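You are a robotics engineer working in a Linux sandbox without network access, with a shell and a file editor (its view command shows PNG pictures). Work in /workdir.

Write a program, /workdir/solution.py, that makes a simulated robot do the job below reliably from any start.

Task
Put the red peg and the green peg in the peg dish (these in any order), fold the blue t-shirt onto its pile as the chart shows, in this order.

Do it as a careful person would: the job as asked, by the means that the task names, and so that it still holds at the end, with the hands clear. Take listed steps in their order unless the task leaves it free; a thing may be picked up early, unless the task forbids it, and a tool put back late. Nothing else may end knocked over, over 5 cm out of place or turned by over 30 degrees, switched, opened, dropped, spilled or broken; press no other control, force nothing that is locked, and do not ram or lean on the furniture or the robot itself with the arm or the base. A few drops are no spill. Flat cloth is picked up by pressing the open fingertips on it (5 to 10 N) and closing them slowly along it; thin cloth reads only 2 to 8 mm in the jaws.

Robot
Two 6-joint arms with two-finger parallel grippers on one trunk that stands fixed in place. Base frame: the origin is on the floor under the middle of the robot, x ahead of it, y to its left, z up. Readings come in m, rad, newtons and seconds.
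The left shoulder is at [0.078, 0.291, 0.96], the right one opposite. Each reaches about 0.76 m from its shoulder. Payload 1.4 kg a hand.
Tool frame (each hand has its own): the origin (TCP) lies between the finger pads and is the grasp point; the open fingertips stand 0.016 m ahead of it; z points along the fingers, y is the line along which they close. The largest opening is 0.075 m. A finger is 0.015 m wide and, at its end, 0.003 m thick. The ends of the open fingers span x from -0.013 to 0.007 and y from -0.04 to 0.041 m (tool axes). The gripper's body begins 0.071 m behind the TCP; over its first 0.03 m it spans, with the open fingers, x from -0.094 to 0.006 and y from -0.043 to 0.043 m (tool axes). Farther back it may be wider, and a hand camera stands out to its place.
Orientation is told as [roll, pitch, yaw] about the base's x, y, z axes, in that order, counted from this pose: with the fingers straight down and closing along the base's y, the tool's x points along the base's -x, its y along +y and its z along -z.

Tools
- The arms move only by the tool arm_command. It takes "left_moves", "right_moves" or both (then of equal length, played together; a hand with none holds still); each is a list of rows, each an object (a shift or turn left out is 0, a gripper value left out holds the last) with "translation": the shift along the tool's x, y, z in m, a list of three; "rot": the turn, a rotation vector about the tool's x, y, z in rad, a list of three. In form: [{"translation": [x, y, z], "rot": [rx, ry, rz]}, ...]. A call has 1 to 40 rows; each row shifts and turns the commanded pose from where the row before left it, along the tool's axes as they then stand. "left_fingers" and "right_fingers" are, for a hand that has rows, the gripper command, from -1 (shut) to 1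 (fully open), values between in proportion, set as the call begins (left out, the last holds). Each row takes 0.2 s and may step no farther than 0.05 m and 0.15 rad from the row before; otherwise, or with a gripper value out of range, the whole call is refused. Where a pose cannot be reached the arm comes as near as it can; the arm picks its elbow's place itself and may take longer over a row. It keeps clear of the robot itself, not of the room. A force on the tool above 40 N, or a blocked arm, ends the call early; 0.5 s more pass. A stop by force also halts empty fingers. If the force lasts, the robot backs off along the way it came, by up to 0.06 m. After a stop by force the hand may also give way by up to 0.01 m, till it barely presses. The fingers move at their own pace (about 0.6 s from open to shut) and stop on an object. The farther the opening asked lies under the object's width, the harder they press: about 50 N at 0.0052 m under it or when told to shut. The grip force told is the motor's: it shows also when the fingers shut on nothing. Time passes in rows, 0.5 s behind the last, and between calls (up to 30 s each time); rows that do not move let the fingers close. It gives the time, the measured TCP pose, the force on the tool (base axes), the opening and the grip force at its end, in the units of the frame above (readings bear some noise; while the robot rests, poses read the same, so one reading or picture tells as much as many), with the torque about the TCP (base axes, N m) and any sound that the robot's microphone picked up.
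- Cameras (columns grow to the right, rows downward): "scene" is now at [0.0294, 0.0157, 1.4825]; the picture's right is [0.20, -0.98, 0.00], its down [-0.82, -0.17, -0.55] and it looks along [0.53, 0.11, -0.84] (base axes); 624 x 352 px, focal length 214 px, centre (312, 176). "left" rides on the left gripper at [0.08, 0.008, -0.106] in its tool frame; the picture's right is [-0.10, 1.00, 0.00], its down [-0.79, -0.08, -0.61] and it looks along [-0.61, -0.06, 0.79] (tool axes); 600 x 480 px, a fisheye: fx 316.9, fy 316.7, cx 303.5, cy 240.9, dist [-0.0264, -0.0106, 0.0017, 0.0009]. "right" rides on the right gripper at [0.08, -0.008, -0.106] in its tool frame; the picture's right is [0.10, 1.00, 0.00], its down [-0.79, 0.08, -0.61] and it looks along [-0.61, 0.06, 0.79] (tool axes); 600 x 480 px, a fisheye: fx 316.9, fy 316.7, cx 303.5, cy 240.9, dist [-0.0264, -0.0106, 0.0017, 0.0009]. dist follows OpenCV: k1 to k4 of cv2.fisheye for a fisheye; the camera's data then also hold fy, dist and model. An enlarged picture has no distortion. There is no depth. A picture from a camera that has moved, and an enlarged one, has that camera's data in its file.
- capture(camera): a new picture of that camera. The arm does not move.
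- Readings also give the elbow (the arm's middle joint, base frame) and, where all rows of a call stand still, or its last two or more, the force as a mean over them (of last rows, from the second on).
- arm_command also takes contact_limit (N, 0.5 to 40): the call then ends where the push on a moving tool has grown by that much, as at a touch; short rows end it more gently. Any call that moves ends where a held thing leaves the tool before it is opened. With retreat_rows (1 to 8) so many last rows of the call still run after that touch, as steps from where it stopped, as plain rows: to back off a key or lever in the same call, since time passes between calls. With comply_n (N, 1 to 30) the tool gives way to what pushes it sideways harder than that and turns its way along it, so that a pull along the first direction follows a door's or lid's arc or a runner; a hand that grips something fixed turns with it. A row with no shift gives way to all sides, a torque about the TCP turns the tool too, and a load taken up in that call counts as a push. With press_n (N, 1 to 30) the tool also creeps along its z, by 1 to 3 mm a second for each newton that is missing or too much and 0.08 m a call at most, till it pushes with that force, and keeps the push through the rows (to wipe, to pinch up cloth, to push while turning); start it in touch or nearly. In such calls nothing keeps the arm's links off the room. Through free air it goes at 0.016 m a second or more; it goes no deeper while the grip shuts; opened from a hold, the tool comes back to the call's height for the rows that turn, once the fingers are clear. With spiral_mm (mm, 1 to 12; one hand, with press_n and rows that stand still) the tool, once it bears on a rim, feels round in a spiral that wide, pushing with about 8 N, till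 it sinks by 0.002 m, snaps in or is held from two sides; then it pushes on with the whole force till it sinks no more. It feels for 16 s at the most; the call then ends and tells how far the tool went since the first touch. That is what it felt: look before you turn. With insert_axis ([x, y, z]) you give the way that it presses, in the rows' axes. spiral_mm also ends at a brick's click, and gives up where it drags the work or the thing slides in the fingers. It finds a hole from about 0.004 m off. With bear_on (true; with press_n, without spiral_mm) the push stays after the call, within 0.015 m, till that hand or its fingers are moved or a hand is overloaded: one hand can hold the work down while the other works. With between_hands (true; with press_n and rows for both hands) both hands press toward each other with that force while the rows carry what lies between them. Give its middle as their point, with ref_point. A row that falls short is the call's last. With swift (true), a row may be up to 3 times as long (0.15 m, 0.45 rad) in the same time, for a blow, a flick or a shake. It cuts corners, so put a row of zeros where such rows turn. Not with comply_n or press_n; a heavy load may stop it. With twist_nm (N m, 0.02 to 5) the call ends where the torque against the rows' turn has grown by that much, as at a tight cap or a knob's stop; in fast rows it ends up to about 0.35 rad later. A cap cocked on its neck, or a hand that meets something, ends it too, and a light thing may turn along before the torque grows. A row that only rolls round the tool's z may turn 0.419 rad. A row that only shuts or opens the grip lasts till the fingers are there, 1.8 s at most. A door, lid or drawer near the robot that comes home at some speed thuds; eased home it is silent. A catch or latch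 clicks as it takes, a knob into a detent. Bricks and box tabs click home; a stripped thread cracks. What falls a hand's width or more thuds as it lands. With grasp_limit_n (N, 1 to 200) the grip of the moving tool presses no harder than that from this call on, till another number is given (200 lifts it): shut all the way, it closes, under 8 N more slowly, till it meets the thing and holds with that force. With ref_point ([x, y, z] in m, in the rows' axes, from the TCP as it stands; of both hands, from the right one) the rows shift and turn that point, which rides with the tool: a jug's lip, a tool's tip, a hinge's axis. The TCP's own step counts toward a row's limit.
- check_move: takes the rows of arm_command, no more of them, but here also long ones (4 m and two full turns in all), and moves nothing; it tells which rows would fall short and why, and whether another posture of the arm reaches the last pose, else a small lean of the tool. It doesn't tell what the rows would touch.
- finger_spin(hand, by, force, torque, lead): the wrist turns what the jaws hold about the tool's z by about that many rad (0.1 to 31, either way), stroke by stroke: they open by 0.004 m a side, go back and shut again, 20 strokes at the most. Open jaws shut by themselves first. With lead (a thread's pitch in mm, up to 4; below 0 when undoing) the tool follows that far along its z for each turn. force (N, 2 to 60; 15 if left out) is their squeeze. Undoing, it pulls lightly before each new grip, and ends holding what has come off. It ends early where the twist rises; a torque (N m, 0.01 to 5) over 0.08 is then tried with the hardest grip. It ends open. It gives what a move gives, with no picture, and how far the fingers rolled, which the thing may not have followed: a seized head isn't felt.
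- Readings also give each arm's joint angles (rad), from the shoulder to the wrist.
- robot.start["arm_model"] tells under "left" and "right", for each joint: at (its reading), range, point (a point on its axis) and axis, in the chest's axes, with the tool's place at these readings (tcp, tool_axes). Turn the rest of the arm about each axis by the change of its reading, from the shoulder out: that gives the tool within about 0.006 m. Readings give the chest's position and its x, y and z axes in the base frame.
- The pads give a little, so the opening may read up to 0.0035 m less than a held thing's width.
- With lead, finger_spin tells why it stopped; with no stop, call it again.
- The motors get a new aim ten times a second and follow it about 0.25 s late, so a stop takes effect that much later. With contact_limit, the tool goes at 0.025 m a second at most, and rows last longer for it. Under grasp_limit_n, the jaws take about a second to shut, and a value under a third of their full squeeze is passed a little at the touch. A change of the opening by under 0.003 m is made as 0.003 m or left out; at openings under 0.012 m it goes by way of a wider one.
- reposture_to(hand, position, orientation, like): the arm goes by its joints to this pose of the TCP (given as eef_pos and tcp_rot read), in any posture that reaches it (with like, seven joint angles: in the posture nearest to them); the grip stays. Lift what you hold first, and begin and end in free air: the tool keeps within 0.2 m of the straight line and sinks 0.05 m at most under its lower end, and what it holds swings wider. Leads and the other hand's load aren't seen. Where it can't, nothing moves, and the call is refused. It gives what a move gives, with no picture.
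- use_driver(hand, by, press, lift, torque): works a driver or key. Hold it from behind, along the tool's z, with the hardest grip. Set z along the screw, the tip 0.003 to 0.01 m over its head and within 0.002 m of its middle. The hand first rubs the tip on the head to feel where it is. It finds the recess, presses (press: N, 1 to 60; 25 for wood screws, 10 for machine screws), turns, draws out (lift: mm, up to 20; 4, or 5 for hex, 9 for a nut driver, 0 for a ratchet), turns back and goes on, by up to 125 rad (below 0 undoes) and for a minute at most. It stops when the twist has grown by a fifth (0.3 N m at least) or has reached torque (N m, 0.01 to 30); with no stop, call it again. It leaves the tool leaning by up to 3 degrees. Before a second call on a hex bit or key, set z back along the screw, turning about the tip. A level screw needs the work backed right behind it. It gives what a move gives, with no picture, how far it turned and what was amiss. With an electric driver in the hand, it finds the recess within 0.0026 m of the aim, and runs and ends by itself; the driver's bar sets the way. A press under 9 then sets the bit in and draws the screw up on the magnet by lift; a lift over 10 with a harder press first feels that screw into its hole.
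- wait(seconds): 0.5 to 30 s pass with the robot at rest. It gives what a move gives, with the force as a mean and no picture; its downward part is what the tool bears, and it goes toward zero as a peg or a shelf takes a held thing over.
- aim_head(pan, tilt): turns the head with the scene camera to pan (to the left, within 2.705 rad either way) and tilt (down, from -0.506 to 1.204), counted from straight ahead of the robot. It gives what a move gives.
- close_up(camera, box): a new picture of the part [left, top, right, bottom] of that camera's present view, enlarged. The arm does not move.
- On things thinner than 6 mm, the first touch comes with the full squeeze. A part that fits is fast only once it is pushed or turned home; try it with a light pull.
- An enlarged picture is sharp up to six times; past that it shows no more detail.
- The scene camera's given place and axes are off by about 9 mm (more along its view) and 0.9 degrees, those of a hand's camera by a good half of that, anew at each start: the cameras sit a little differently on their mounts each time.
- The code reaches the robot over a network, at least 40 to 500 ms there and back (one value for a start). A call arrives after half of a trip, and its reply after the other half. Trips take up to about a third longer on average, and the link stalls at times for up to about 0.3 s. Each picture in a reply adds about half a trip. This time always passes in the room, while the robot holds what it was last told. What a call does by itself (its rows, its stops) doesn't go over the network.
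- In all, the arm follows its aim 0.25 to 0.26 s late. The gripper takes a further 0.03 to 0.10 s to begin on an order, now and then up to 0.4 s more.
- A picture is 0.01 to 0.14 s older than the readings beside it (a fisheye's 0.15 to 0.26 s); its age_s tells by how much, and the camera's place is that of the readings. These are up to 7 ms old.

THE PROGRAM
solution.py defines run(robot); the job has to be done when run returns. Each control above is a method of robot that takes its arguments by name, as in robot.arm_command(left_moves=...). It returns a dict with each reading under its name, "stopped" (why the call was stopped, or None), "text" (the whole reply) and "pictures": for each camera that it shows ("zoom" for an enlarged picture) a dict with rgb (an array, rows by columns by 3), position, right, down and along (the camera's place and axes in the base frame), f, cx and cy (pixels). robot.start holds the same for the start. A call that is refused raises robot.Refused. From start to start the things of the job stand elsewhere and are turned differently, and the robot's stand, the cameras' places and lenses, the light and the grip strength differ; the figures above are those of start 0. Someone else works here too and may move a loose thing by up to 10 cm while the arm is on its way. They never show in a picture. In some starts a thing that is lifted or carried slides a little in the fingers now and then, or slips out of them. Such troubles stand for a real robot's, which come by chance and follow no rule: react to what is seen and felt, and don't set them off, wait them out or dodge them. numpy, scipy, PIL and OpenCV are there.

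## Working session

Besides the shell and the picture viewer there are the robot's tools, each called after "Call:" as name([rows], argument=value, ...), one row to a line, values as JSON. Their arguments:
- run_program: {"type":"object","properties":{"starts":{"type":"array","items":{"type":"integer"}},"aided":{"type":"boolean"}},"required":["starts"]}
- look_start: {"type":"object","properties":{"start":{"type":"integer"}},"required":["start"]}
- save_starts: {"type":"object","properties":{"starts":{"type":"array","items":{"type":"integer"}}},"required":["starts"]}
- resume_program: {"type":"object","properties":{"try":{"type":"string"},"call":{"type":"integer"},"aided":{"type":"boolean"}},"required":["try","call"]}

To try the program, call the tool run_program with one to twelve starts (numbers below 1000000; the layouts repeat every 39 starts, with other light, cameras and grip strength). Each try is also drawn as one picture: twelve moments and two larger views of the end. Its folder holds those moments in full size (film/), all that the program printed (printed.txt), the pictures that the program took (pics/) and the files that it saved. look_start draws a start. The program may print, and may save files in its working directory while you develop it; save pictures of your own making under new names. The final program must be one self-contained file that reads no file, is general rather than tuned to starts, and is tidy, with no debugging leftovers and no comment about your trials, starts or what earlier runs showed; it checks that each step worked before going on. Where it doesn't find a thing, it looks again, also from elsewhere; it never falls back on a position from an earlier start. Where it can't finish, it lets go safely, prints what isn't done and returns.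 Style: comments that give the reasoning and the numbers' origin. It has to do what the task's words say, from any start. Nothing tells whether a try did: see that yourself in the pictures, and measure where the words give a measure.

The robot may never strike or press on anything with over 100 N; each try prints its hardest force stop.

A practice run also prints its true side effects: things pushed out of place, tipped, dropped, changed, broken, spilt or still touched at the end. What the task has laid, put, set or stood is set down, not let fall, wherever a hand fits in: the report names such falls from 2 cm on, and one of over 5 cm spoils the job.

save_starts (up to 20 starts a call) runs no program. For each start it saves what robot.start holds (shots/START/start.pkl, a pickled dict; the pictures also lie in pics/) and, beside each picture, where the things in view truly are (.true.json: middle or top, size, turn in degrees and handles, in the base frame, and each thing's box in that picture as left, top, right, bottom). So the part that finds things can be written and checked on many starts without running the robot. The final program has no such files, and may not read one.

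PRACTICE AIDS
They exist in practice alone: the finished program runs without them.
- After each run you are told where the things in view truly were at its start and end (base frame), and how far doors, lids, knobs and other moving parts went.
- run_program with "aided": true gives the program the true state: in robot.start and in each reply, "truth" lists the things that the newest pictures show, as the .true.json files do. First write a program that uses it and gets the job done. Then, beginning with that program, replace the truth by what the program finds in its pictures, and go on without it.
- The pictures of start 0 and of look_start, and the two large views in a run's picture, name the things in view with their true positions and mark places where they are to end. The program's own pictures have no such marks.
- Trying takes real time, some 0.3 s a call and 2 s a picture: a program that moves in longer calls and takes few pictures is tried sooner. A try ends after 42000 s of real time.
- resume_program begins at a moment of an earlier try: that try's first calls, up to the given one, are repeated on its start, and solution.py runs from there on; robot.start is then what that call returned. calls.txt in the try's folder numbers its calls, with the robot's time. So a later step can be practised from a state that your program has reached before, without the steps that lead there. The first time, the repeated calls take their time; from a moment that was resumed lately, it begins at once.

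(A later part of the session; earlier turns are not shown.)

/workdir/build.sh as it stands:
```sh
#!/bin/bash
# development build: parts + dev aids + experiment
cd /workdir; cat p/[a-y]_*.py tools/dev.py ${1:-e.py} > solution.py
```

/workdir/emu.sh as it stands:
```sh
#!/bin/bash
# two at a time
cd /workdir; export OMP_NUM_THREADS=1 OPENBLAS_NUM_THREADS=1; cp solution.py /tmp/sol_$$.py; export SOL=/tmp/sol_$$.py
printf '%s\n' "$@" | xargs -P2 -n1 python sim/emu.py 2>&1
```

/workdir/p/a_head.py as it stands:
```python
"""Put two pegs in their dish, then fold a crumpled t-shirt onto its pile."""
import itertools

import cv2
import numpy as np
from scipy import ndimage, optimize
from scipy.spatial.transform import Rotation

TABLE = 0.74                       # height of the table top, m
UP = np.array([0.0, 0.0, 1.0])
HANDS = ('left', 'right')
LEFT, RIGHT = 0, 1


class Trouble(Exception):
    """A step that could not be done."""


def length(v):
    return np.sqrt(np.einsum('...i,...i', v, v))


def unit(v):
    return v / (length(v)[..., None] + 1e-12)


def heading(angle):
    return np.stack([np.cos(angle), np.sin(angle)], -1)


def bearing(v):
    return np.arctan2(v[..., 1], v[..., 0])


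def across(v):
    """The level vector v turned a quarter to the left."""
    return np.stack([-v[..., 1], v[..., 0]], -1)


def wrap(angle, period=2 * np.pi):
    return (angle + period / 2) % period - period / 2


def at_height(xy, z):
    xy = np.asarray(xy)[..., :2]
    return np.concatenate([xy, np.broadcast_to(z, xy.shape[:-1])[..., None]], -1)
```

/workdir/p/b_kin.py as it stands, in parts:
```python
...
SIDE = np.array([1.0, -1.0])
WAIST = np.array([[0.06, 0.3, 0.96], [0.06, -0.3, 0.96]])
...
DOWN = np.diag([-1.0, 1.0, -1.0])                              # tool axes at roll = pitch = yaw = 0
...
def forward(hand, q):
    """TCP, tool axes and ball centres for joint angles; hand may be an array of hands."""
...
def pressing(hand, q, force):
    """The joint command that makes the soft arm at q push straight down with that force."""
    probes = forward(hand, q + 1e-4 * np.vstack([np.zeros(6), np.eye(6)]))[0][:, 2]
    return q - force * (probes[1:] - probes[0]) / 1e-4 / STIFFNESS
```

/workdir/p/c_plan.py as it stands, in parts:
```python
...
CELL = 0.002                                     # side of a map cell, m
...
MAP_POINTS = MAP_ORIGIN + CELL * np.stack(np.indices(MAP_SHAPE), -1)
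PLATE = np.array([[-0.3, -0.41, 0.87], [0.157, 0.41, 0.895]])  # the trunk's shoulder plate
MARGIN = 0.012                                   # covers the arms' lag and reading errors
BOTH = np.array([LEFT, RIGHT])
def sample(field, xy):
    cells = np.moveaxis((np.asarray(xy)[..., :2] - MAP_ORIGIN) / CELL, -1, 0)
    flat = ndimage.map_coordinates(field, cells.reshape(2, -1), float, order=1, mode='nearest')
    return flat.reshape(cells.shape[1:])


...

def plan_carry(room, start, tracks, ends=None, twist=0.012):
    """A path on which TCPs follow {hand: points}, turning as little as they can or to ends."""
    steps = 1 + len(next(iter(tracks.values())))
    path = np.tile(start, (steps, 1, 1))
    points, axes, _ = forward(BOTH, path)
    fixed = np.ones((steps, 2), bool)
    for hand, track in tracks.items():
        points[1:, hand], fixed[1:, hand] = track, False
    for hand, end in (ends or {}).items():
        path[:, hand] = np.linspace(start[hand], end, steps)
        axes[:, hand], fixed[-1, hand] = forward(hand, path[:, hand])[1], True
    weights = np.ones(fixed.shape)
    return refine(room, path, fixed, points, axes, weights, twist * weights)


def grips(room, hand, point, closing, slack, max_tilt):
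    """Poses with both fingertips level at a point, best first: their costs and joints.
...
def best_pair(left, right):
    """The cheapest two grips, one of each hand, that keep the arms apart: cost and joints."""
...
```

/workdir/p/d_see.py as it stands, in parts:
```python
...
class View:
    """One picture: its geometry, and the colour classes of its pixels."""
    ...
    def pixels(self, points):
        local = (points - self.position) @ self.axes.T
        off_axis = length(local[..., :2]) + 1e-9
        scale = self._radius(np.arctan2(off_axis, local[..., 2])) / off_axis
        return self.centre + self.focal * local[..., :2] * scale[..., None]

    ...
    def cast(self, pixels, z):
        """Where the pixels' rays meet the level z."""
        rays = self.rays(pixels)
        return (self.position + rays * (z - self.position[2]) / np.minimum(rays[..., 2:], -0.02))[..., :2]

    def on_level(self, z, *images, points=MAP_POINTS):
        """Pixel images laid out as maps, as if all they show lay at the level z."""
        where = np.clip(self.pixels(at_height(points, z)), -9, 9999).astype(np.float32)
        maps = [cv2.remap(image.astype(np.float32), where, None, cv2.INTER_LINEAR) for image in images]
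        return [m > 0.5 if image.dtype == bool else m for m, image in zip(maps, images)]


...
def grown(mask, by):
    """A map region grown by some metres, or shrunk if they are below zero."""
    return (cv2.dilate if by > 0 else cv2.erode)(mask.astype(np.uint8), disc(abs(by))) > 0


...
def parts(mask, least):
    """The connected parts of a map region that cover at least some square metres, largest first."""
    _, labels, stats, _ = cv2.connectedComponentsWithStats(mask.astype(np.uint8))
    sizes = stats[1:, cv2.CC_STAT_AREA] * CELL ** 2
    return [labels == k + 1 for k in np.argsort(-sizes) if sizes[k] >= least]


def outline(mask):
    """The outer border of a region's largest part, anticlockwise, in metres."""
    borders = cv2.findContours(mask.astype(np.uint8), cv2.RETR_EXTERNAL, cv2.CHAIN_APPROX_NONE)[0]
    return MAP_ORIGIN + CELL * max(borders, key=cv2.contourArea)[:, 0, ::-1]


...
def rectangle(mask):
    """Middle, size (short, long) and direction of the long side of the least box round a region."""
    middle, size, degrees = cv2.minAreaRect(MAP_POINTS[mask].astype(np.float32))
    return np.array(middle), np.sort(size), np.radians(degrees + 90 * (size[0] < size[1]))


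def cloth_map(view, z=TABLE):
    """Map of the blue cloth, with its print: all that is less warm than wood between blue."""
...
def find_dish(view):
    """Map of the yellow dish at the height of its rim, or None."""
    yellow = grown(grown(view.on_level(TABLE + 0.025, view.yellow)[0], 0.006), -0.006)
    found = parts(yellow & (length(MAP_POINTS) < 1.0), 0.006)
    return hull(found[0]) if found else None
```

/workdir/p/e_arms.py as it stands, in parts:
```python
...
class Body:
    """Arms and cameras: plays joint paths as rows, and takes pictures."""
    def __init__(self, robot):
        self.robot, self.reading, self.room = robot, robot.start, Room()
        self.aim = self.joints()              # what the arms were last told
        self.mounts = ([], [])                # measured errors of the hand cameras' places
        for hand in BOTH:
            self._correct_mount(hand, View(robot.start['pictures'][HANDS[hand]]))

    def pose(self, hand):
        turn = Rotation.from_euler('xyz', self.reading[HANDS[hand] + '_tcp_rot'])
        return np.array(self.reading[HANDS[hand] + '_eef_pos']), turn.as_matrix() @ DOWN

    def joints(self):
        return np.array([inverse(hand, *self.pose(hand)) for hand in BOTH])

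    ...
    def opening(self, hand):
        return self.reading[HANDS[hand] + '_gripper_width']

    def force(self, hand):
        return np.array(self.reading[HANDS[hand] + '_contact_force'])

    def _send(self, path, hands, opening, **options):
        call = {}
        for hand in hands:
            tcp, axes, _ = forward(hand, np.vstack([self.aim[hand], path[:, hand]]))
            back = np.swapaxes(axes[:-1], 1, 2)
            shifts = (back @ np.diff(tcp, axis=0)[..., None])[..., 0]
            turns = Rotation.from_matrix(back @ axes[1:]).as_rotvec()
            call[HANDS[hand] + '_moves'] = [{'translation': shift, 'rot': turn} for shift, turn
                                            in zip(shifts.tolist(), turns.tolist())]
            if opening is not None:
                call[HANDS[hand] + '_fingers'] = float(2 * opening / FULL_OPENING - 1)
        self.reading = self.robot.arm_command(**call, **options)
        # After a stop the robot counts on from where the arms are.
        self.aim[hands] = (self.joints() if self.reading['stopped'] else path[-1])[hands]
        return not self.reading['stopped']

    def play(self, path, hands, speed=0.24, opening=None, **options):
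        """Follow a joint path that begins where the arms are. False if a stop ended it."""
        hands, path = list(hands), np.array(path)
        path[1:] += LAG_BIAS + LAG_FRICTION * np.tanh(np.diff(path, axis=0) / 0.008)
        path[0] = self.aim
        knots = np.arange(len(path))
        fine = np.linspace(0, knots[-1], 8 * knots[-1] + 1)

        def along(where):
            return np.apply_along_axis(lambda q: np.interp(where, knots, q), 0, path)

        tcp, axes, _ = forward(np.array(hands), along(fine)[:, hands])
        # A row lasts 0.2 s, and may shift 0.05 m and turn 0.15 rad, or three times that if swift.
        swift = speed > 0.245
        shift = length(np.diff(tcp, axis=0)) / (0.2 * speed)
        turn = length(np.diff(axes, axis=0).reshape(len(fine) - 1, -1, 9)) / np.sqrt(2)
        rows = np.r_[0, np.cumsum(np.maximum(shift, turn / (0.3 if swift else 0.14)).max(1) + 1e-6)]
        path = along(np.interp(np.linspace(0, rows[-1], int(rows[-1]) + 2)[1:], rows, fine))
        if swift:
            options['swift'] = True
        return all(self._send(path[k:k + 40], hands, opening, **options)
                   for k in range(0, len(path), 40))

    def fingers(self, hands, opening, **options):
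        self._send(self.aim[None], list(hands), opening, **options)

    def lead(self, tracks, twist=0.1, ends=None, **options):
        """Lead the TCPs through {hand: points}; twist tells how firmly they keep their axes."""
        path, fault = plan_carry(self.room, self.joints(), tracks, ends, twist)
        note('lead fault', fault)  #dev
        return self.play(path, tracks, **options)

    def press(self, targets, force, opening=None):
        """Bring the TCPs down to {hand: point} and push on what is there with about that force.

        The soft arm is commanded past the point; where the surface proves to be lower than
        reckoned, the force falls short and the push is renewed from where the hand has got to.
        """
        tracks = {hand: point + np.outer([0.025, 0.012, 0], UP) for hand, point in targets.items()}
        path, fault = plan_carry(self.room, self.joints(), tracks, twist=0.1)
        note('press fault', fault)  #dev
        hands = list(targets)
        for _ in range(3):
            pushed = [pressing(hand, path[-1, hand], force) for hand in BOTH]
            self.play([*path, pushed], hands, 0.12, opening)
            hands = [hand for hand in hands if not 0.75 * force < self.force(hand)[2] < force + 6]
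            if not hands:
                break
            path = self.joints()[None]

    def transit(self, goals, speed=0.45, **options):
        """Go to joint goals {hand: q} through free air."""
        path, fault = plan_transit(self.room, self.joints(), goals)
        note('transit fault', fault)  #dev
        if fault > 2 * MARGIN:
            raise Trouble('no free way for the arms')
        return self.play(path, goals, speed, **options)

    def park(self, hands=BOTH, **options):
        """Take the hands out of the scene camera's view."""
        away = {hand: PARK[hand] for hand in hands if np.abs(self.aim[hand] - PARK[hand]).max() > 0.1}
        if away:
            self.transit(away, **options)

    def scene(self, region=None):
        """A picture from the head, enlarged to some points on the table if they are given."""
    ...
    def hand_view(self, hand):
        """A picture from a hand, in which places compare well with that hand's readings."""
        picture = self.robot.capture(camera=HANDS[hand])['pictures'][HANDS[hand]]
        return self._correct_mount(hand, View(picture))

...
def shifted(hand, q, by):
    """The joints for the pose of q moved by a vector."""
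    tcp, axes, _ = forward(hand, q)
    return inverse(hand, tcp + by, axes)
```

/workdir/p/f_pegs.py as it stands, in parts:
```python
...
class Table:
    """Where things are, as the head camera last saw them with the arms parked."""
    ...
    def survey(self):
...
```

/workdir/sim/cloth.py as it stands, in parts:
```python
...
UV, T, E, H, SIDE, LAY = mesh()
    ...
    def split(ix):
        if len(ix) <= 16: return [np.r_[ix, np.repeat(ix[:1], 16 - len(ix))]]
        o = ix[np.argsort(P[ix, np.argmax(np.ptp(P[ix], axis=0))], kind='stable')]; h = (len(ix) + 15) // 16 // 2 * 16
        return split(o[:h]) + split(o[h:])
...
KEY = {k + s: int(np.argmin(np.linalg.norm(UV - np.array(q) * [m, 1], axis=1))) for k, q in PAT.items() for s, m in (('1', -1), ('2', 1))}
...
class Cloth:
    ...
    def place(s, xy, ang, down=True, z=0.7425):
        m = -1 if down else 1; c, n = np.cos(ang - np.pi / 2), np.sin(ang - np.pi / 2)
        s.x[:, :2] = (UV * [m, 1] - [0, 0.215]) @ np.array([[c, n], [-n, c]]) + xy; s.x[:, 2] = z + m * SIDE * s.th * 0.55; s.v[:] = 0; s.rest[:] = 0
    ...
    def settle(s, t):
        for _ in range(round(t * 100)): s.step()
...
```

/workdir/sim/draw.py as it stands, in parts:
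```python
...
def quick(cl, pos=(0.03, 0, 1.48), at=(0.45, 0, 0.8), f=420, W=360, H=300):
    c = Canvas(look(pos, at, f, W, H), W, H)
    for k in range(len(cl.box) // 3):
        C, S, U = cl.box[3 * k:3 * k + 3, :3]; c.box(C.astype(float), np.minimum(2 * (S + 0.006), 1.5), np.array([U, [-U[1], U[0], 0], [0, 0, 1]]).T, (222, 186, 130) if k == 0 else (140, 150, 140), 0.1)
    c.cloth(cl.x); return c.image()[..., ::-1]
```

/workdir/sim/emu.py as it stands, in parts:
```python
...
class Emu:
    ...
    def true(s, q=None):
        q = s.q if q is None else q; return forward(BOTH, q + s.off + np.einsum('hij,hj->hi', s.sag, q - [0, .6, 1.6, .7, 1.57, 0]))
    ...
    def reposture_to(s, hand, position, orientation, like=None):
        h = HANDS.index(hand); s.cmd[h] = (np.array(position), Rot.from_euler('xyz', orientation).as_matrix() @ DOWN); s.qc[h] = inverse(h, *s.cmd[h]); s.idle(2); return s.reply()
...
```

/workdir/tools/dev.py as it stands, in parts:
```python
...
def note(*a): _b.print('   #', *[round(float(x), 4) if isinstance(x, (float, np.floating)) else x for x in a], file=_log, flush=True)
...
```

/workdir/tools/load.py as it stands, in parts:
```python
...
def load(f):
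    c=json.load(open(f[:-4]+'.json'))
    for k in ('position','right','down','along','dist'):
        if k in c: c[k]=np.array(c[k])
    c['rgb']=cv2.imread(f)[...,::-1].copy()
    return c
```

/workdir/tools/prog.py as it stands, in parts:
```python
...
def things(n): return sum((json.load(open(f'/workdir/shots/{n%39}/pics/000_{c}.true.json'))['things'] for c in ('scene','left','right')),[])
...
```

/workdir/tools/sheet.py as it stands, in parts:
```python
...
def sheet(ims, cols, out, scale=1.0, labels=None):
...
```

```bash
cd /workdir && python - <<'E'
import re
def sub(f,a,b):
    s=open(f).read(); assert s.count(a)==1,(f,a,s.count(a)); open(f,'w').write(s.replace(a,b))
sub('p/c_plan.py',"PLATE = np.array([[-0.3, -0.41, 0.87], [0.157, 0.41, 0.895]])  # the trunk's shoulder plate",
"# The trunk's shoulder plate, with the 0.017 m that the robot itself keeps from it.\nPLATE = np.array([[-0.3, -0.427, 0.853], [0.174, 0.427, 0.912]])")
sub('p/c_plan.py','''def plan_carry(room, start, tracks, ends=None, twist=0.012):
    """A path on which TCPs follow {hand: points}, turning as little as they can or to ends."""''','''def plan_carry(room, start, tracks, turns=None, twist=0.012):
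    """A path on which TCPs follow {hand: points} and keep their axes, or take on {hand: axes}."""''')
sub('p/c_plan.py','''    for hand, end in (ends or {}).items():
        path[:, hand] = np.linspace(start[hand], end, steps)
        axes[:, hand], fixed[-1, hand] = forward(hand, path[:, hand])[1], True
''','''    for hand, end in (turns or {}).items():
        turn = Rotation.from_matrix(end @ axes[0, hand].T).as_rotvec()
        axes[:, hand] = Rotation.from_rotvec(np.linspace(0 * turn, turn, steps)).as_matrix() @ axes[0, hand]
''')
sub('p/e_arms.py','''        self.aim[hands] = (self.joints() if self.reading['stopped'] else path[-1])[hands]
        return not self.reading['stopped']
''','''        done = not self.reading['stopped']
        self.aim[hands] = (path[-1] if done else self.joints())[hands]
        for hand in [hand for hand in hands if f'{HANDS[hand]} hand out of reach' in self.reading['text']]:
            self._settle(hand)
            done = False
        return done

    def _settle(self, hand):
        """Make the present pose the commanded one, which is unknown after rows that fell short."""
        self.aim[hand], name = self.joints()[hand], HANDS[hand]
        with contextlib.suppress(self.robot.Refused):
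            self.reading = self.robot.reposture_to(hand=name, position=self.reading[name + '_eef_pos'],
                                                   orientation=self.reading[name + '_tcp_rot'])
''')
sub('p/a_head.py','import itertools','import contextlib\nimport itertools')
sub('p/e_arms.py','''        """Follow a joint path that begins where the arms are. False if a stop ended it."""''','''        """Follow a joint path from where the arms are, at one speed or one for each of its legs.

        False if a stop ended it.
        """''')
sub('p/e_arms.py','''        swift = speed > 0.245
        shift = length(np.diff(tcp, axis=0)) / (0.2 * speed)
''','''        swift = np.max(speed) > 0.245
        shift = length(np.diff(tcp, axis=0)) / (0.2 * np.repeat(speed * np.ones(knots[-1]), 8)[:, None])
''')
sub('p/e_arms.py','''    def lead(self, tracks, twist=0.1, ends=None, **options):''','''    def lead(self, tracks, twist=0.1, turns=None, **options):''')
sub('p/e_arms.py','''self.joints(), tracks, ends, twist)''','''self.joints(), tracks, turns, twist)''')
sub('p/e_arms.py','''        hands = list(targets)
        for _ in range(3):
            pushed = [pressing(hand, path[-1, hand], force) for hand in BOTH]
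            self.play([*path, pushed], hands, 0.12, opening)
            hands = [hand for hand in hands if not 0.75 * force < self.force(hand)[2] < force + 6]
            if not hands:
                break
            path = self.joints()[None]
''','''        hands, speed = list(targets), [0.2, 0.1, 0.04, 0.05]        # a faster touch is a knock
        for _ in range(3):
            pushed = [pressing(hand, path[-1, hand], force) for hand in BOTH]
            self.play([*path, pushed], hands, speed, opening)
            hands = [hand for hand in hands if not 0.75 * force < self.force(hand)[2] < force + 6]
            if not hands:
                break
            path, speed = self.joints()[None], 0.05
''')
E
grep -n "spread" runs/006*/log.txt runs/007*/log.txt | awk '{printf "%s %.2f %.3f | ", substr($1,6,12),$2,$3} NR%6==0{print ""}' | head -30
```

```text
006_start2/l 0.30 0.242 | 006_start2/l 0.25 0.225 | 006_start25/ 0.25 0.227 | 006_start25/ 0.25 0.244 | 006_start25/ 0.30 0.294 | 006_start25/ 0.35 0.343 | 
006_start25/ 0.40 0.386 | 006_start25/ 0.45 0.413 | 006_start4/l 0.35 0.342 | 006_start4/l 0.40 0.390 | 006_start4/l 0.45 0.441 | 006_start4/l 0.50 0.492 | 
006_start4/l 0.55 0.544 | 006_start5/l 0.35 0.339 | 006_start5/l 0.40 0.388 | 006_start5/l 0.45 0.436 | 006_start6/l 0.35 0.335 | 006_start8/l 0.20 0.171 | 
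006_start8/l 0.25 0.203 | 007_start2/l 0.40 0.396 | 007_start2/l 0.45 0.448 | 007_start2/l 0.50 0.496 | 007_start2/l 0.55 0.546 | 007_start2/l 0.60 0.597 | 
007_start25/ 0.40 0.395 | 007_start25/ 0.45 0.447 | 007_start25/ 0.50 0.495 | 007_start25/ 0.55 0.545 | 007_start25/ 0.60 0.596 | 007_start25/ 0.30 0.303 | 
007_start25/ 0.33 0.324 | 007_start32/ 0.40 -0.000 | 007_start32/ 0.30 0.497 | 007_start32/ 0.33 0.528 | 007_start38/ 0.40 0.394 | 007_start38/ 0.45 0.441 | 
007_start38/ 0.50 0.474 | 007_start38/ 0.30 0.293 | 007_start38/ 0.33 0.325 | 007_start4/l 0.40 0.505 | 007_start4/l 0.45 0.552 | 007_start4/l 0.50 0.599 | 
007_start4/l 0.55 0.645 | 007_start4/l 0.60 0.691 | 007_start4/l 0.30 0.443 | 007_start4/l 0.33 0.471 | 007_start4/l 0.30 0.130 | 007_start5/l 0.40 0.396 | 
007_start5/l 0.45 0.435 | 007_start5/l 0.50 0.463 | 007_start5/l 0.30 0.338 | 007_start5/l 0.33 0.369 | 
```

```bash
cd /workdir && cat > p/g_cloth.py <<'E'
# ---------------------------------------------------------------- handling cloth
PINCH_OPENING, PINCH_FORCE = 0.04, 6.0    # the ridge between the jaws is half the opening high
PINCH_TILT = 0.45                         # fingers that lean more slide over the cloth
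LONGEST = 0.52                            # the shirt's diagonal: it hangs no lower than this


class Slip(Trouble):
    """The cloth was not caught, or has left the fingers."""


def within(cloth, tip):
    """The point nearest to a tip of the cloth at which both fingertips are on it."""
    inner = MAP_POINTS[grown(cloth, -0.014)]
    gaps = length(inner - tip)
    return inner[np.argmin(np.where(gaps > 0.022, gaps, 1))]


def farthest(cloth, direction):
    """The tip of the cloth that reaches out the most in a direction."""
    border = outline(grown(grown(cloth, -0.006), 0.006))
    reach = border @ direction
    return border[reach > reach.max() - 0.004].mean(0)


def seen_shift(view, cloth, point, guess):
    """How far the cloth round a point lies, in a hand's view, from where a map has it."""
    near = CELL * np.stack(np.mgrid[-32:33, -32:33], -1)
    around = point + guess + CELL * np.stack(np.mgrid[-50:51, -50:51], -1)
    shape = sample(cloth.astype(float), point + near)
    weight = np.exp(-(length(near) / 0.045) ** 2)
    blue = sample(cloth_map(view, TABLE + 0.003).astype(float), around)
    known = view.on_level(TABLE, ~view.hidden, points=around)[0]
    misfit = sum(cv2.matchTemplate(a.astype(np.float32), b.astype(np.float32), cv2.TM_CCORR)
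                 for a, b in ((known * blue, weight * (1 - shape)), (known * (1 - blue), weight * shape)))
    shifts = CELL * np.stack(np.mgrid[-18:19, -18:19], -1)
    misfit = misfit / weight.sum() + 20 * length(shifts) ** 2       # along a straight edge, stay
    note('shift', guess + shifts.reshape(-1, 2)[np.argmin(misfit)], 'misfit', misfit.min())  #dev
    return guess + shifts.reshape(-1, 2)[np.argmin(misfit)]


def pinch(body, cloth, picks):
    """Pinch the cloth at {hand: (point, direction of the jaws' travel, slack of that)}."""
    options = {hand: grips(body.room, hand, at_height(point + body.offsets[hand], TABLE), closing, slack,
                           PINCH_TILT) for hand, (point, closing, slack) in picks.items()}
    for hand in set(BOTH) - set(picks):
        options[hand] = (np.zeros(1), body.joints()[hand][None])
    poses = best_pair(options[LEFT], options[RIGHT])[1]
    if poses is None:
        raise Slip('the cloth is out of reach')
    body.transit({hand: shifted(hand, poses[hand], 0.06 * UP) for hand in picks}, opening=PINCH_OPENING)
    targets = {}
    for hand, (point, _, _) in picks.items():
        shift = seen_shift(body.hand_view(hand), cloth, point, body.offsets[hand])
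        targets[hand] = forward(hand, poses[hand])[0] + at_height(shift - body.offsets[hand], 0.0)
        body.offsets[hand] += 0.5 * (shift - body.offsets[hand])
        body.pinched[hand] = forward(hand, poses[hand])[1]
    body.press(targets, PINCH_FORCE)
    body.fingers(picks, 0.0)
    check_hold(body, picks)


def check_hold(body, hands):
    """Shut jaws read nothing, and one fold of the shirt 0.002 m."""
    if min(body.opening(hand) for hand in hands) < 0.001:
        raise Slip('the cloth is not in the fingers')


def carry(body, tracks, turns=None, speed=0.35):
    """Lead the held cloth through {hand: points}; the hands tilt as the height requires."""
    steps = len(next(iter(tracks.values())))
    fine = np.linspace(0, steps, 4 * steps + 1)[1:]
    for hand, track in tracks.items():
        knots = np.vstack([body.pose(hand)[0], track])
        tracks[hand] = np.stack([np.interp(fine, np.arange(steps + 1), a) for a in knots.T], -1)
    body.lead(tracks, 0.012, turns or {hand: body.pinched[hand] for hand in tracks}, speed=speed)
    check_hold(body, tracks)


def let_go(body, hands):
    """Open the fingers and draw them out of the ridge."""
    body.fingers(hands, PINCH_OPENING)
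    body.lead({hand: [body.pose(hand)[0] + 0.05 * UP] for hand in hands})


def turned(axes, angle):
    return Rotation.from_rotvec(angle * UP).as_matrix() @ axes


def hanging_length(body, table, hand):
    """How far the cloth hangs down from a hand, as the head sees it."""
    view, top = body.scene(), body.tip(hand)
    drops = np.arange(0.2, top[2] - TABLE + 0.03, 0.005)
    sideways = np.outer(np.linspace(-0.07, 0.07, 29), view.axes[0])
    points = top - drops[:, None, None] * UP + sideways
    columns, rows = np.moveaxis(view.pixels(points).astype(int), -1, 0)
    behind = sample(grown(table.pile, 0.02).astype(float), view.cast(view.pixels(points), TABLE)) > 0
    return drops[np.any(view.blue[rows, columns] & ~behind, 1)].max(initial=0.2)


def trail(body, table, hand, middle, toward):
    """Hang the shirt from one hand, then draw its lowest end out on the table near a middle point.

    Returns how far it hung down.
    """
    spot, start = middle - 0.08 * toward, body.pose(hand)[0]
    high = TABLE + LONGEST + 0.03
    carry(body, {hand: [at_height(start, max(start[2], TABLE + 0.2)), at_height(spot, high)]}, speed=0.45)
    hung = hanging_length(body, table, hand)
    note('hung', hung)  #dev
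    carry(body, {hand: [at_height(spot + 0.03 * toward, TABLE + hung),
                        at_height(spot + 0.4 * toward, TABLE + max(hung - 0.25, 0.1))]})
    return hung


def holding(middle, along, spread, height):
    """Places of the two hands, some way apart along a level line that runs to the left."""
    return {hand: at_height(middle + SIDE[hand] * spread / 2 * along, height) for hand in BOTH}


def hang_out(body, middle, along, height, widest):
    """Lift the shirt by both hands and part them till it is taut. Returns how far apart they are."""
    starts = np.array([body.pose(hand)[0] for hand in BOTH])
    spread = length(starts[LEFT] - starts[RIGHT])
    turn = wrap(bearing(along) - bearing(starts[LEFT] - starts[RIGHT]))
    body.pinched = [turned(axes, turn) for axes in body.pinched]
    goals, lifted = holding(middle, along, spread, height), max(starts[:, 2].max(), TABLE + 0.18)
    carry(body, {hand: [at_height(starts[hand], lifted), goals[hand]] for hand in BOTH}, speed=0.4)
    # Taut cloth holds the soft arms back by nearly half of a step.
    while (spread := length(body.pose(LEFT)[0] - body.pose(RIGHT)[0])) < widest - 0.01:
        step = min(0.04, widest - spread)
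        carry(body, {hand: [goal] for hand, goal in holding(middle, along, spread + step, height).items()})
        gain = length(body.pose(LEFT)[0] - body.pose(RIGHT)[0]) - spread
        note('spread', spread, 'gain', gain, 'of', step)  #dev
        if gain < step - 0.013:
            return spread + gain - 0.015
    return spread
E
python - <<'E'
def sub(f,a,b):
    s=open(f).read(); assert s.count(a)==1,(f,a,s.count(a)); open(f,'w').write(s.replace(a,b))
sub('/workdir/p/e_arms.py','''        for hand in BOTH:
            self._correct_mount''','''        self.offsets = np.zeros((2, 2))       # where each hand finds things, less where the head does
        self.pinched = [DOWN, DOWN]           # tool axes in which the held cloth lies untwisted
        for hand in BOTH:
            self._correct_mount''')
E
cat > e1.py <<'E'
def zoom(body, table, middle):
    return body.scene(middle + np.array([[-0.25, -0.4], [0.3, 0.4], [-0.25, 0.4], [0.3, -0.4]]))
def shirt_map(view, table, near):
    blue = cloth_map(view) & ~grown(table.pile, 0.012)
    return min(parts(blue, 0.004), key=lambda part: length(MAP_POINTS[part] - near).min())
def tell(body, tag):
    t = true(body); note('TRUE', tag, t and {k: t.get(k) for k in ('own_corners', 'neck', 'lies_open', 'top_z')}, 'tips', body.tip(0), body.tip(1))
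def side_lay(body, table, middle, u, depth, widest):
    along = across(u); land = middle + 0.22 * u
    spread = hang_out(body, land, along, TABLE + depth + 0.03, widest)
    body.scene([[0.4, -0.6], [0.4, 0.6], [1.6, 0.9], [1.6, -0.9]]); tell(body, 'hung')
    end = land - min(depth + 0.05, land[0] - 0.235) * u
    a, b = holding(land - 0.02 * u, along, spread, TABLE + depth), holding(end, along, spread, TABLE + 0.04)
    carry(body, {h: [a[h], b[h]] for h in BOTH}, speed=0.3)
    return spread
def unfold(body, table, middle, u):
    along = across(u); table.survey(); view = zoom(body, table, middle); cloth = shirt_map(view, table, MAP_POINTS[table.shirt].mean(0))
    border = outline(cloth); centre = MAP_POINTS[cloth].mean(0)
    far = length(border[:, None] - WAIST[:, :2]); score = length(border - centre) - 2 * np.maximum(far.min(1) - 0.52, 0)
    k = np.argmax(score); hand = int(np.argmin(far[k]))
    pinch(body, cloth, {hand: (within(cloth, border[k]), bearing(border[k] - centre) + np.pi / 2, np.pi / 2)}); tell(body, 'first')
    for k in range(3):
        toward = SIDE[hand] * along
        hung = trail(body, table, hand, middle, toward)
        cloth = shirt_map(zoom(body, table, middle), table, middle); tell(body, 'trailed')
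        pinch(body, cloth, {1 - hand: (within(cloth, farthest(cloth, -toward)), bearing(u), 1.0)}); tell(body, 'tail')
        if hung > 0.45 or k == 2: break
        let_go(body, [hand]); body.park([hand]); hand = 1 - hand
    side_lay(body, table, middle - 0.05 * u, u, 0.31, 0.52)
    cloth = shirt_map(zoom(body, table, middle), table, middle); tell(body, 'diagonal')
    tip = farthest(cloth, u); hand = int(np.argmax([length(body.tip(h)[:2] - tip) for h in BOTH]))
    let_go(body, [hand])
    pinch(body, cloth, {hand: (within(cloth, tip), np.pi / 2, np.pi / 2)}); tell(body, 'lobe')
    side_lay(body, table, middle, u, 0.42, 0.40)
    let_go(body, BOTH); body.park(); zoom(body, table, middle); tell(body, 'laid')
def main(robot):
    body = Body(robot); table = Table(body)
    u = unit(np.array([table.depth[1, 0], table.depth[0, 1]]) - table.depth[0, 0])
    lo, hi = MAP_POINTS[table.pile][:, 1].max(), MAP_POINTS[table.dish][:, 1].min()
    middle = np.array([0.43, np.clip(0, lo + 0.27, max(hi - 0.25, lo + 0.27))]); note('middle', middle, lo, hi)
    for _ in range(3):
        try: unfold(body, table, middle, u); break
        except Slip as e:
            note('SLIP', e); let_go(body, BOTH)
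E
./build.sh e1.py && time TB=900 ./emu.sh 2 5
```

```text
5 t=55 awake 40 calls 46 real 34 [(25.5, 'overstretched')] pegs [203, 490] 
2 t=68 awake 57 calls 57 real 66 [(40.1, 'overstretched')] pegs [219, 497] 
real	1m7.153s
user	1m39.904s
sys	0m0.741s
```

```bash
cd /workdir && cat tools/sheet.py | head -20; python tools/sheet.py view/a.png 4 0.62 /tmp/emu/2/*zoom.png /tmp/emu/5/*zoom.png; grep "#" /tmp/emu/5/log.txt | grep -v "lag\|mount" | cut -c1-250
```

```text
import sys, numpy as np, cv2
def sheet(ims, cols, out, scale=1.0, labels=None):
    ims=[cv2.imread(i) if isinstance(i,str) else i for i in ims]
    ims=[cv2.resize(i,None,fx=scale,fy=scale,interpolation=cv2.INTER_AREA if scale<1 else cv2.INTER_CUBIC) for i in ims]
    h=max(i.shape[0] for i in ims); w=max(i.shape[1] for i in ims)
    rows=(len(ims)+cols-1)//cols
    S=np.zeros((rows*h,cols*w,3),np.uint8)
    for k,i in enumerate(ims):
        if i.ndim==2: i=cv2.cvtColor(i,cv2.COLOR_GRAY2BGR)
        r,c=divmod(k,cols); S[r*h:r*h+i.shape[0],c*w:c*w+i.shape[1]]=i
        if labels: 
            cv2.putText(S,str(labels[k]),(c*w+4,r*h+16),0,0.5,(0,0,0),3); cv2.putText(S,str(labels[k]),(c*w+4,r*h+16),0,0.5,(0,255,255),1)
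    cv2.imwrite(out,S)
if __name__=='__main__':
    out,cols,scale=sys.argv[1],int(sys.argv[2]),float(sys.argv[3])
    fs=sys.argv[4:]
    sheet(fs,cols,out,scale,[f.split('/')[-1][:-4] for f in fs])
   # transit fault -0.0
   # middle [0.43  0.046] -0.224 0.352
   # transit fault -0.0
   # shift [0.01  0.008] misfit 0.0301
   # press fault 0.0011
   # TRUE first {'own_corners': [[0.41, 0.14, 0.741], [0.393, 0.14, 0.743], [0.499, 0.024, 0.751], [0.385, 0.141, 0.756]], 'neck': [0.361, 0.038, 0.778], 'lies_open': None, 'top_z': np.float64(0.828)} tips [0.162 0.473 1.024] [ 0.498 -0.003  0.739]
   # lead fault 0.0017
   # hung 0.545
   # lead fault 0.0013
   # TRUE trailed {'own_corners': [[0.421, -0.001, 0.741], [0.452, -0.109, 0.759], [0.441, -0.251, 1.023], [0.441, -0.127, 0.741]], 'neck': [0.464, -0.251, 0.851], 'lies_open': None, 'top_z': np.float64(1.034)} tips [0.162 0.473 1.024] [ 0.432 -0.275
   # transit fault -0.0
   # shift [0.002 0.002] misfit 0.012
   # press fault 0.0003
   # TRUE tail {'own_corners': [[0.421, -0.001, 0.741], [0.452, -0.109, 0.758], [0.441, -0.251, 1.023], [0.441, -0.127, 0.741]], 'neck': [0.464, -0.251, 0.851], 'lies_open': None, 'top_z': np.float64(1.034)} tips [ 0.398 -0.022  0.738] [ 0.432 -0.275
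   # lead fault 0.001
   # lead fault 0.0008
   # spread 0.3773 gain 0.0397 of 0.04
   # lead fault 0.0009
   # spread 0.417 gain 0.0362 of 0.04
   # lead fault 0.0007
   # spread 0.4532 gain 0.0377 of 0.04
   # lead fault 0.0008
   # spread 0.491 gain 0.0245 of 0.029
   # TRUE hung {'own_corners': [[0.605, 0.32, 1.061], [0.638, 0.089, 0.9], [0.605, -0.187, 1.069], [0.574, 0.106, 0.804]], 'neck': [0.601, -0.086, 0.905], 'lies_open': None, 'top_z': np.float64(1.088)} tips [0.611 0.303 1.064] [ 0.605 -0.212  1.067]
   # lead fault 0.0011
   # TRUE diagonal {'own_corners': [[0.236, 0.321, 0.768], [0.385, 0.085, 0.757], [0.236, -0.183, 0.778], [0.47, 0.106, 0.741]], 'neck': [0.367, -0.092, 0.746], 'lies_open': None, 'top_z': np.float64(0.8)} tips [0.236 0.305 0.767] [ 0.233 -0.212  0.7
   # lead fault 0.0007
   # transit fault -0.0
   # shift [0.007 0.04 ] misfit 0.1673
   # press fault 0.0038
   # TRUE lobe {'own_corners': [[0.239, 0.324, 0.765], [0.356, 0.097, 0.768], [0.213, -0.021, 0.607], [0.468, 0.127, 0.743]], 'neck': [0.305, -0.046, 0.749], 'lies_open': None, 'top_z': np.float64(0.792)} tips [0.235 0.305 0.766] [0.439 0.117 0.742]
   # lead fault 0.0022
   # lead fault 0.0008
   # spread 0.2694 gain 0.0339 of 0.04
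   # lead fault 0.0009
   # spread 0.3033 gain 0.0382 of 0.04
   # lead fault 0.0008
   # spread 0.3415 gain 0.0344 of 0.04
   # lead fault 0.0008
   # spread 0.376 gain 0.0177 of 0.024
   # TRUE hung {'own_corners': [[0.657, 0.257, 1.182], [0.616, 0.281, 0.933], [0.635, -0.002, 0.855], [0.663, -0.158, 1.185]], 'neck': [0.674, -0.146, 0.978], 'lies_open': None, 'top_z': np.float64(1.194)} tips [0.664 0.243 1.182] [ 0.665 -0.156  1.1
   # lead fault 0.0014
   # lead fault 0.0006
   # transit fault -0.0
   # TRUE laid {'own_corners': [[0.218, 0.203, 0.642], [0.402, 0.282, 0.755], [0.457, -0.012, 0.764], [0.185, -0.106, 0.669]], 'neck': [0.33, -0.142, 0.76], 'lies_open': None, 'top_z': np.float64(0.785)} tips [0.162 0.472 1.022] [ 0.161 -0.473  1.023
```

View /workdir/view/a.png

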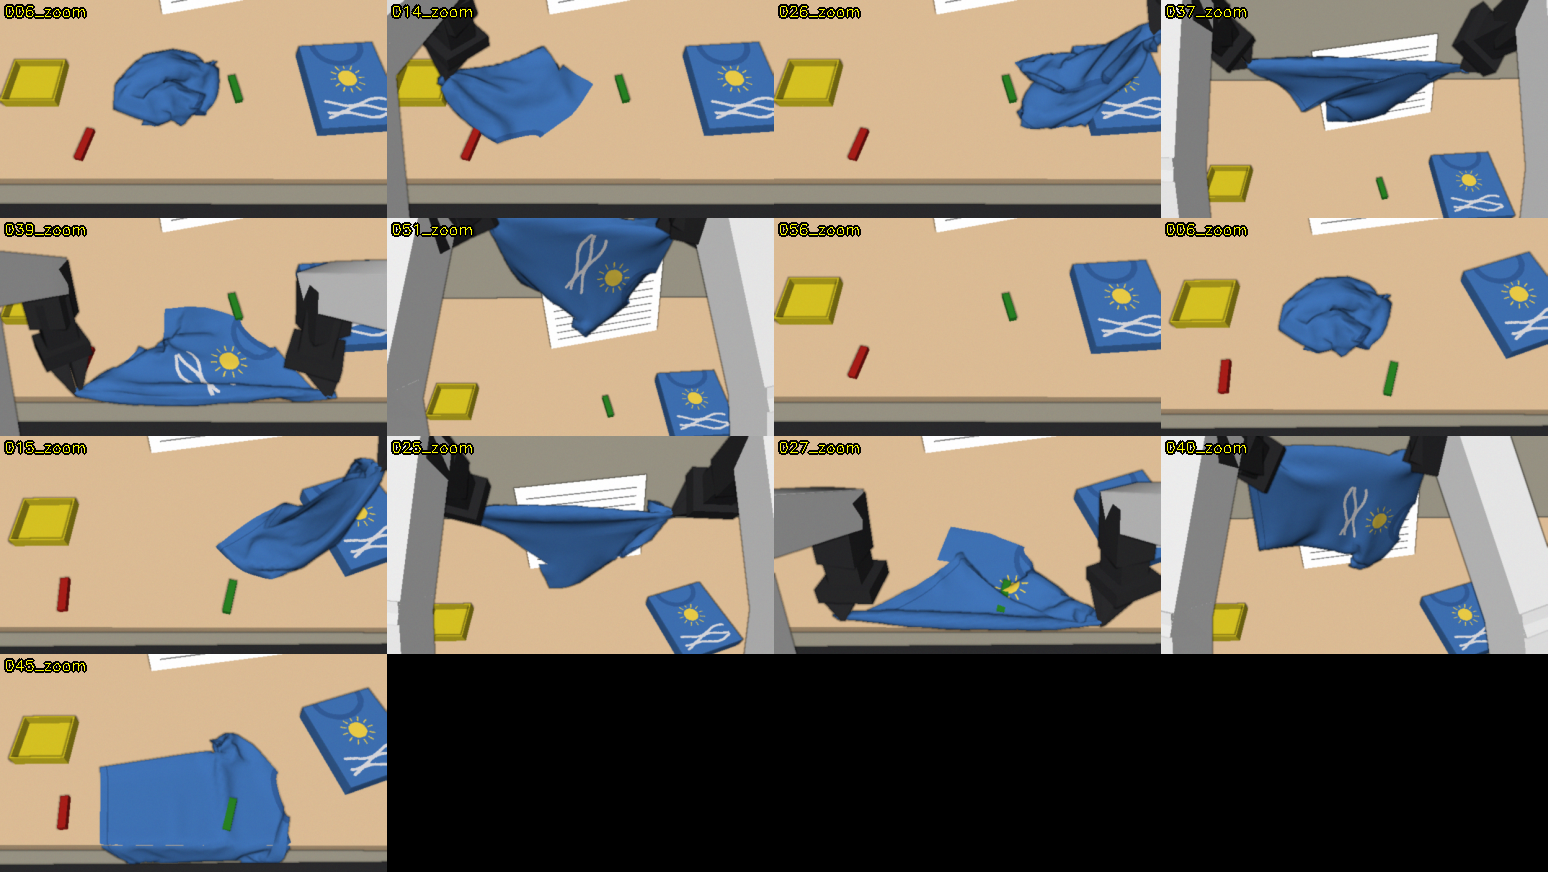

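```bash
cd /workdir && cat > sim/t4.py <<'E'
import sys; sys.path[:0]=['/workdir/sim','/workdir/tools']
from draw import *; from sheet import sheet
def trial(X,Lb,seed,dz=1.0,speed=0.3,mu=0.5):
    c=Cloth(Lb=Lb,mut=mu); c.place(np.array([0.45,0.0]),np.pi/2,False); c.settle(0.1)   # neck to +y, face up
    far=np.sign(c.x[KEY['H2'],0]-0.45)
    pts=[np.array([0.137*far,0.018]),np.array([X[0]*far,X[1]])]
    ids=[int(np.argmin(np.linalg.norm(UV-p,axis=1)+(SIDE==-s)*9)) for p in pts for s in(1,-1)]
    b=-np.abs(UV[ids,0]); a=UV[ids,1]-0.215; rg=np.random.default_rng(seed)
    def at(B,h): return np.c_[0.40+B+0*b,a*0.995,0.743+h+np.tile([0.001,-0.001],2)]
    hb=b.mean()+(b-b.mean())*dz
    way=[at(0.2,0.2+0*b),at(0.255,0.245-hb),at(0.255,0.245-hb)]; c.carry(ids,way,[0.7,1.0,1.0+0.3*seed])
    im=[quick(c,(-0.2,0,1.2),(0.65,0,0.95),420,260,260)]
    r=-b-0.09
    way=[at(0.23,0.215-hb),at(-0.04,0.07-b),at(-0.11,r*0.95),at(-0.09+0.5*r,0.75*r+0.005),at(-0.09+r-0.005,0.012+0*b)]
    c.carry(ids,way,[0.15,0.31/speed,0.16/speed,0.4,0.4]); c.settle(0.5)
    return im+[quick(c,(0.38,0,1.5),(0.44,0,0.74),380,260,260)]
if __name__=='__main__':
    Lb=float(sys.argv[1]); ims=[]
    for X in ((0.205,0.335),(0.18,0.355),(0.145,0.378)):
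        for seed,dz in((0,1.0),(1,0.0)): ims+=trial(X,Lb,seed,dz)
    sheet(ims,12,f'/tmp/t4_{sys.argv[2]}.png')
E
time (OMP_NUM_THREADS=1 python sim/t4.py 0.011 a & OMP_NUM_THREADS=1 python sim/t4.py 0.007 b; wait); python -c "
import cv2,numpy as np
a=[cv2.imread(f'/tmp/t4_{k}.png') for k in 'ab']; a=np.vstack([np.vstack([x[:,:1560],x[:,1560:]]) for x in a]); cv2.imwrite('view/a.png',a)"
```

```text
real	0m21.566s
user	0m39.580s
sys	0m0.206s
```

View /workdir/view/a.png

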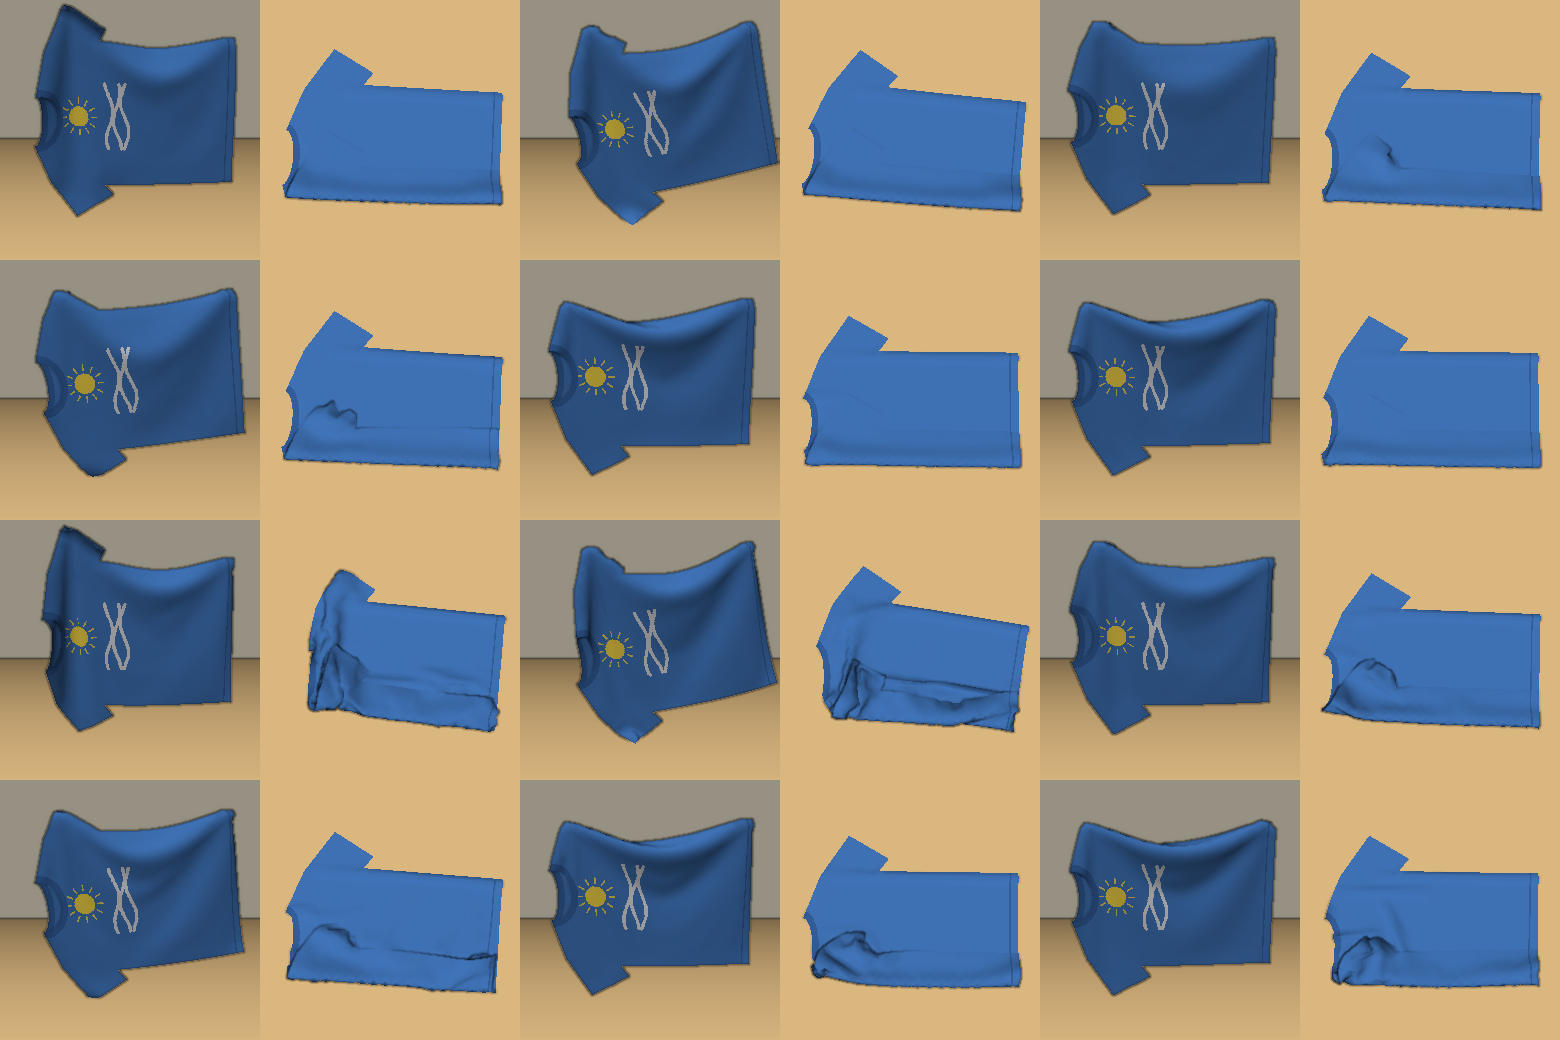

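```bash
cd /workdir && cat > /tmp/a.py <<'E'
import sys,pickle; sys.path.insert(0,'/workdir/tools'); from prog import *; use(globals(),'f')
L=pickle.load(open('sim/layouts.pkl','rb')); ims=[]
import os
cands=[]
for f in sorted(glob.glob('runs/00[67]*/pics/*_zoom.png')):
    n=int(f.split('start')[1].split('/')[0]); v=View(load(f)); p=L[n]['pile']; px=v.pixels(np.array([p[0],p[1],0.782]))
    if 90<px[0]<540 and 70<px[1]<290 and v.yellow[int(px[1])-30:int(px[1])+20,int(px[0])-25:int(px[0])+25].sum()>150: cands.append((n,v.focal[0],f))
seen=set()
for n,fo,f in sorted(cands,key=lambda c:-c[1]):
    if n in seen: continue
    seen.add(n); v=View(load(f)); p=L[n]['pile']; g=np.stack(np.mgrid[150:-150:-1,130:-130:-1],-1)*0.001*0.5*2
    u=heading(p[2]+np.pi/2); P=np.array(p[:2])+g[...,:1]*u+g[...,1:]*across(u)
    im=np.stack(v.on_level(0.782,*[v.rgb[...,k] for k in range(3)],points=P),-1).astype(np.uint8)[...,::-1].copy()
    cv2.rectangle(im,(130-94,150-114),(130+94,150+114),(0,0,255),1); ims.append(im); print(n,fo,f)
sheet(ims,4,'view/a.png',1.5)
E
python /tmp/a.py
```

```text
6 551.2 runs/006_start6/pics/003_zoom.png
4 516.5 runs/006_start4/pics/003_zoom.png
5 471.0 runs/006_start5/pics/003_zoom.png
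```

View /workdir/view/a.png

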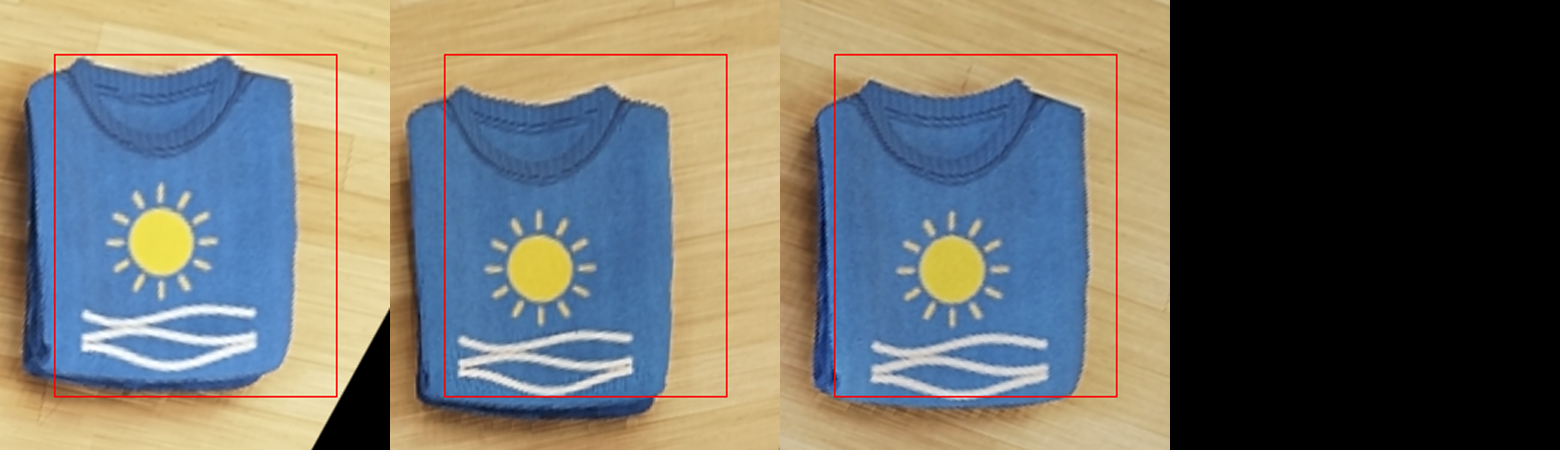

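```bash
cd /workdir && cat > /tmp/a.py <<'E'
import sys,pickle; sys.path.insert(0,'/workdir/tools'); from prog import *; use(globals(),'f')
L=pickle.load(open('sim/layouts.pkl','rb')); rows={'scene':[],'right':[]}; dish=[]
for n in range(39):
    T=[t for t in things(n) if t['name']=='folded blue t-shirt']
    if not T: continue
    t=max(T,key=lambda t:t['centre'][2]); p=np.array(t['centre']); u=heading(np.radians(t['yaw']+90))
    fs=[(f,'scene') for f in [sorted(glob.glob(d+'/pics/*_scene.png'))[1] for d in glob.glob(f'runs/0[01][0159]_start{n}')]]+[(f'shots/{n}/pics/000_right.png','right')]
    for f,k in fs:
        v=View(load(f)); px=v.pixels(at_height(p,0.77)); N,lab,st,ce=cv2.connectedComponentsWithStats(v.yellow.astype(np.uint8))
        ok=[j for j in range(1,N) if st[j,4]>(25 if k=='scene' else 200) and length(ce[j]-px)<(25 if k=='scene' else 70) and st[j,4]>0.6*st[j,2]*st[j,3]]
        if not ok: continue
        j=max(ok,key=lambda j:st[j,4]); rows[k].append([[ (v.cast(ce[j],z)-p[:2])@a for a in (u,across(u))] for z in (0.74,0.75,0.76,0.77,0.78,0.79)])
        if k=='scene' and find_dish(v) is not None: dish.append(rectangle(find_dish(v))[0]-L[n]['dish'][:2])
for k,r in rows.items():
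    r=np.array(r)*1000; print(k,len(r)); print(np.c_[np.median(r,0),r.std(0)])
print(np.mean(dish,0),np.std(dish,0))
E
python /tmp/a.py
```

```text
scene 18
[[ -5.244  -2.562  13.874  14.73 ]
 [-11.255   0.543  13.289  13.462]
 [-17.266   3.736  12.802  12.448]
 [-22.707   8.315  12.425  11.755]
 [-27.365  11.375  12.169  11.441]
 [-33.344  15.584  12.04   11.538]]
right 11
[[  1.065   2.114  17.784  21.222]
 [ -5.992   1.63   15.958  17.267]
 [-12.017  -2.31   14.284  13.65 ]
 [-18.042  -6.099  12.824  10.717]
 [-24.067 -10.007  11.658   9.152]
 [-30.093  -7.197  10.881   9.646]]
[-0.003  0.003] [0.011 0.009]
```

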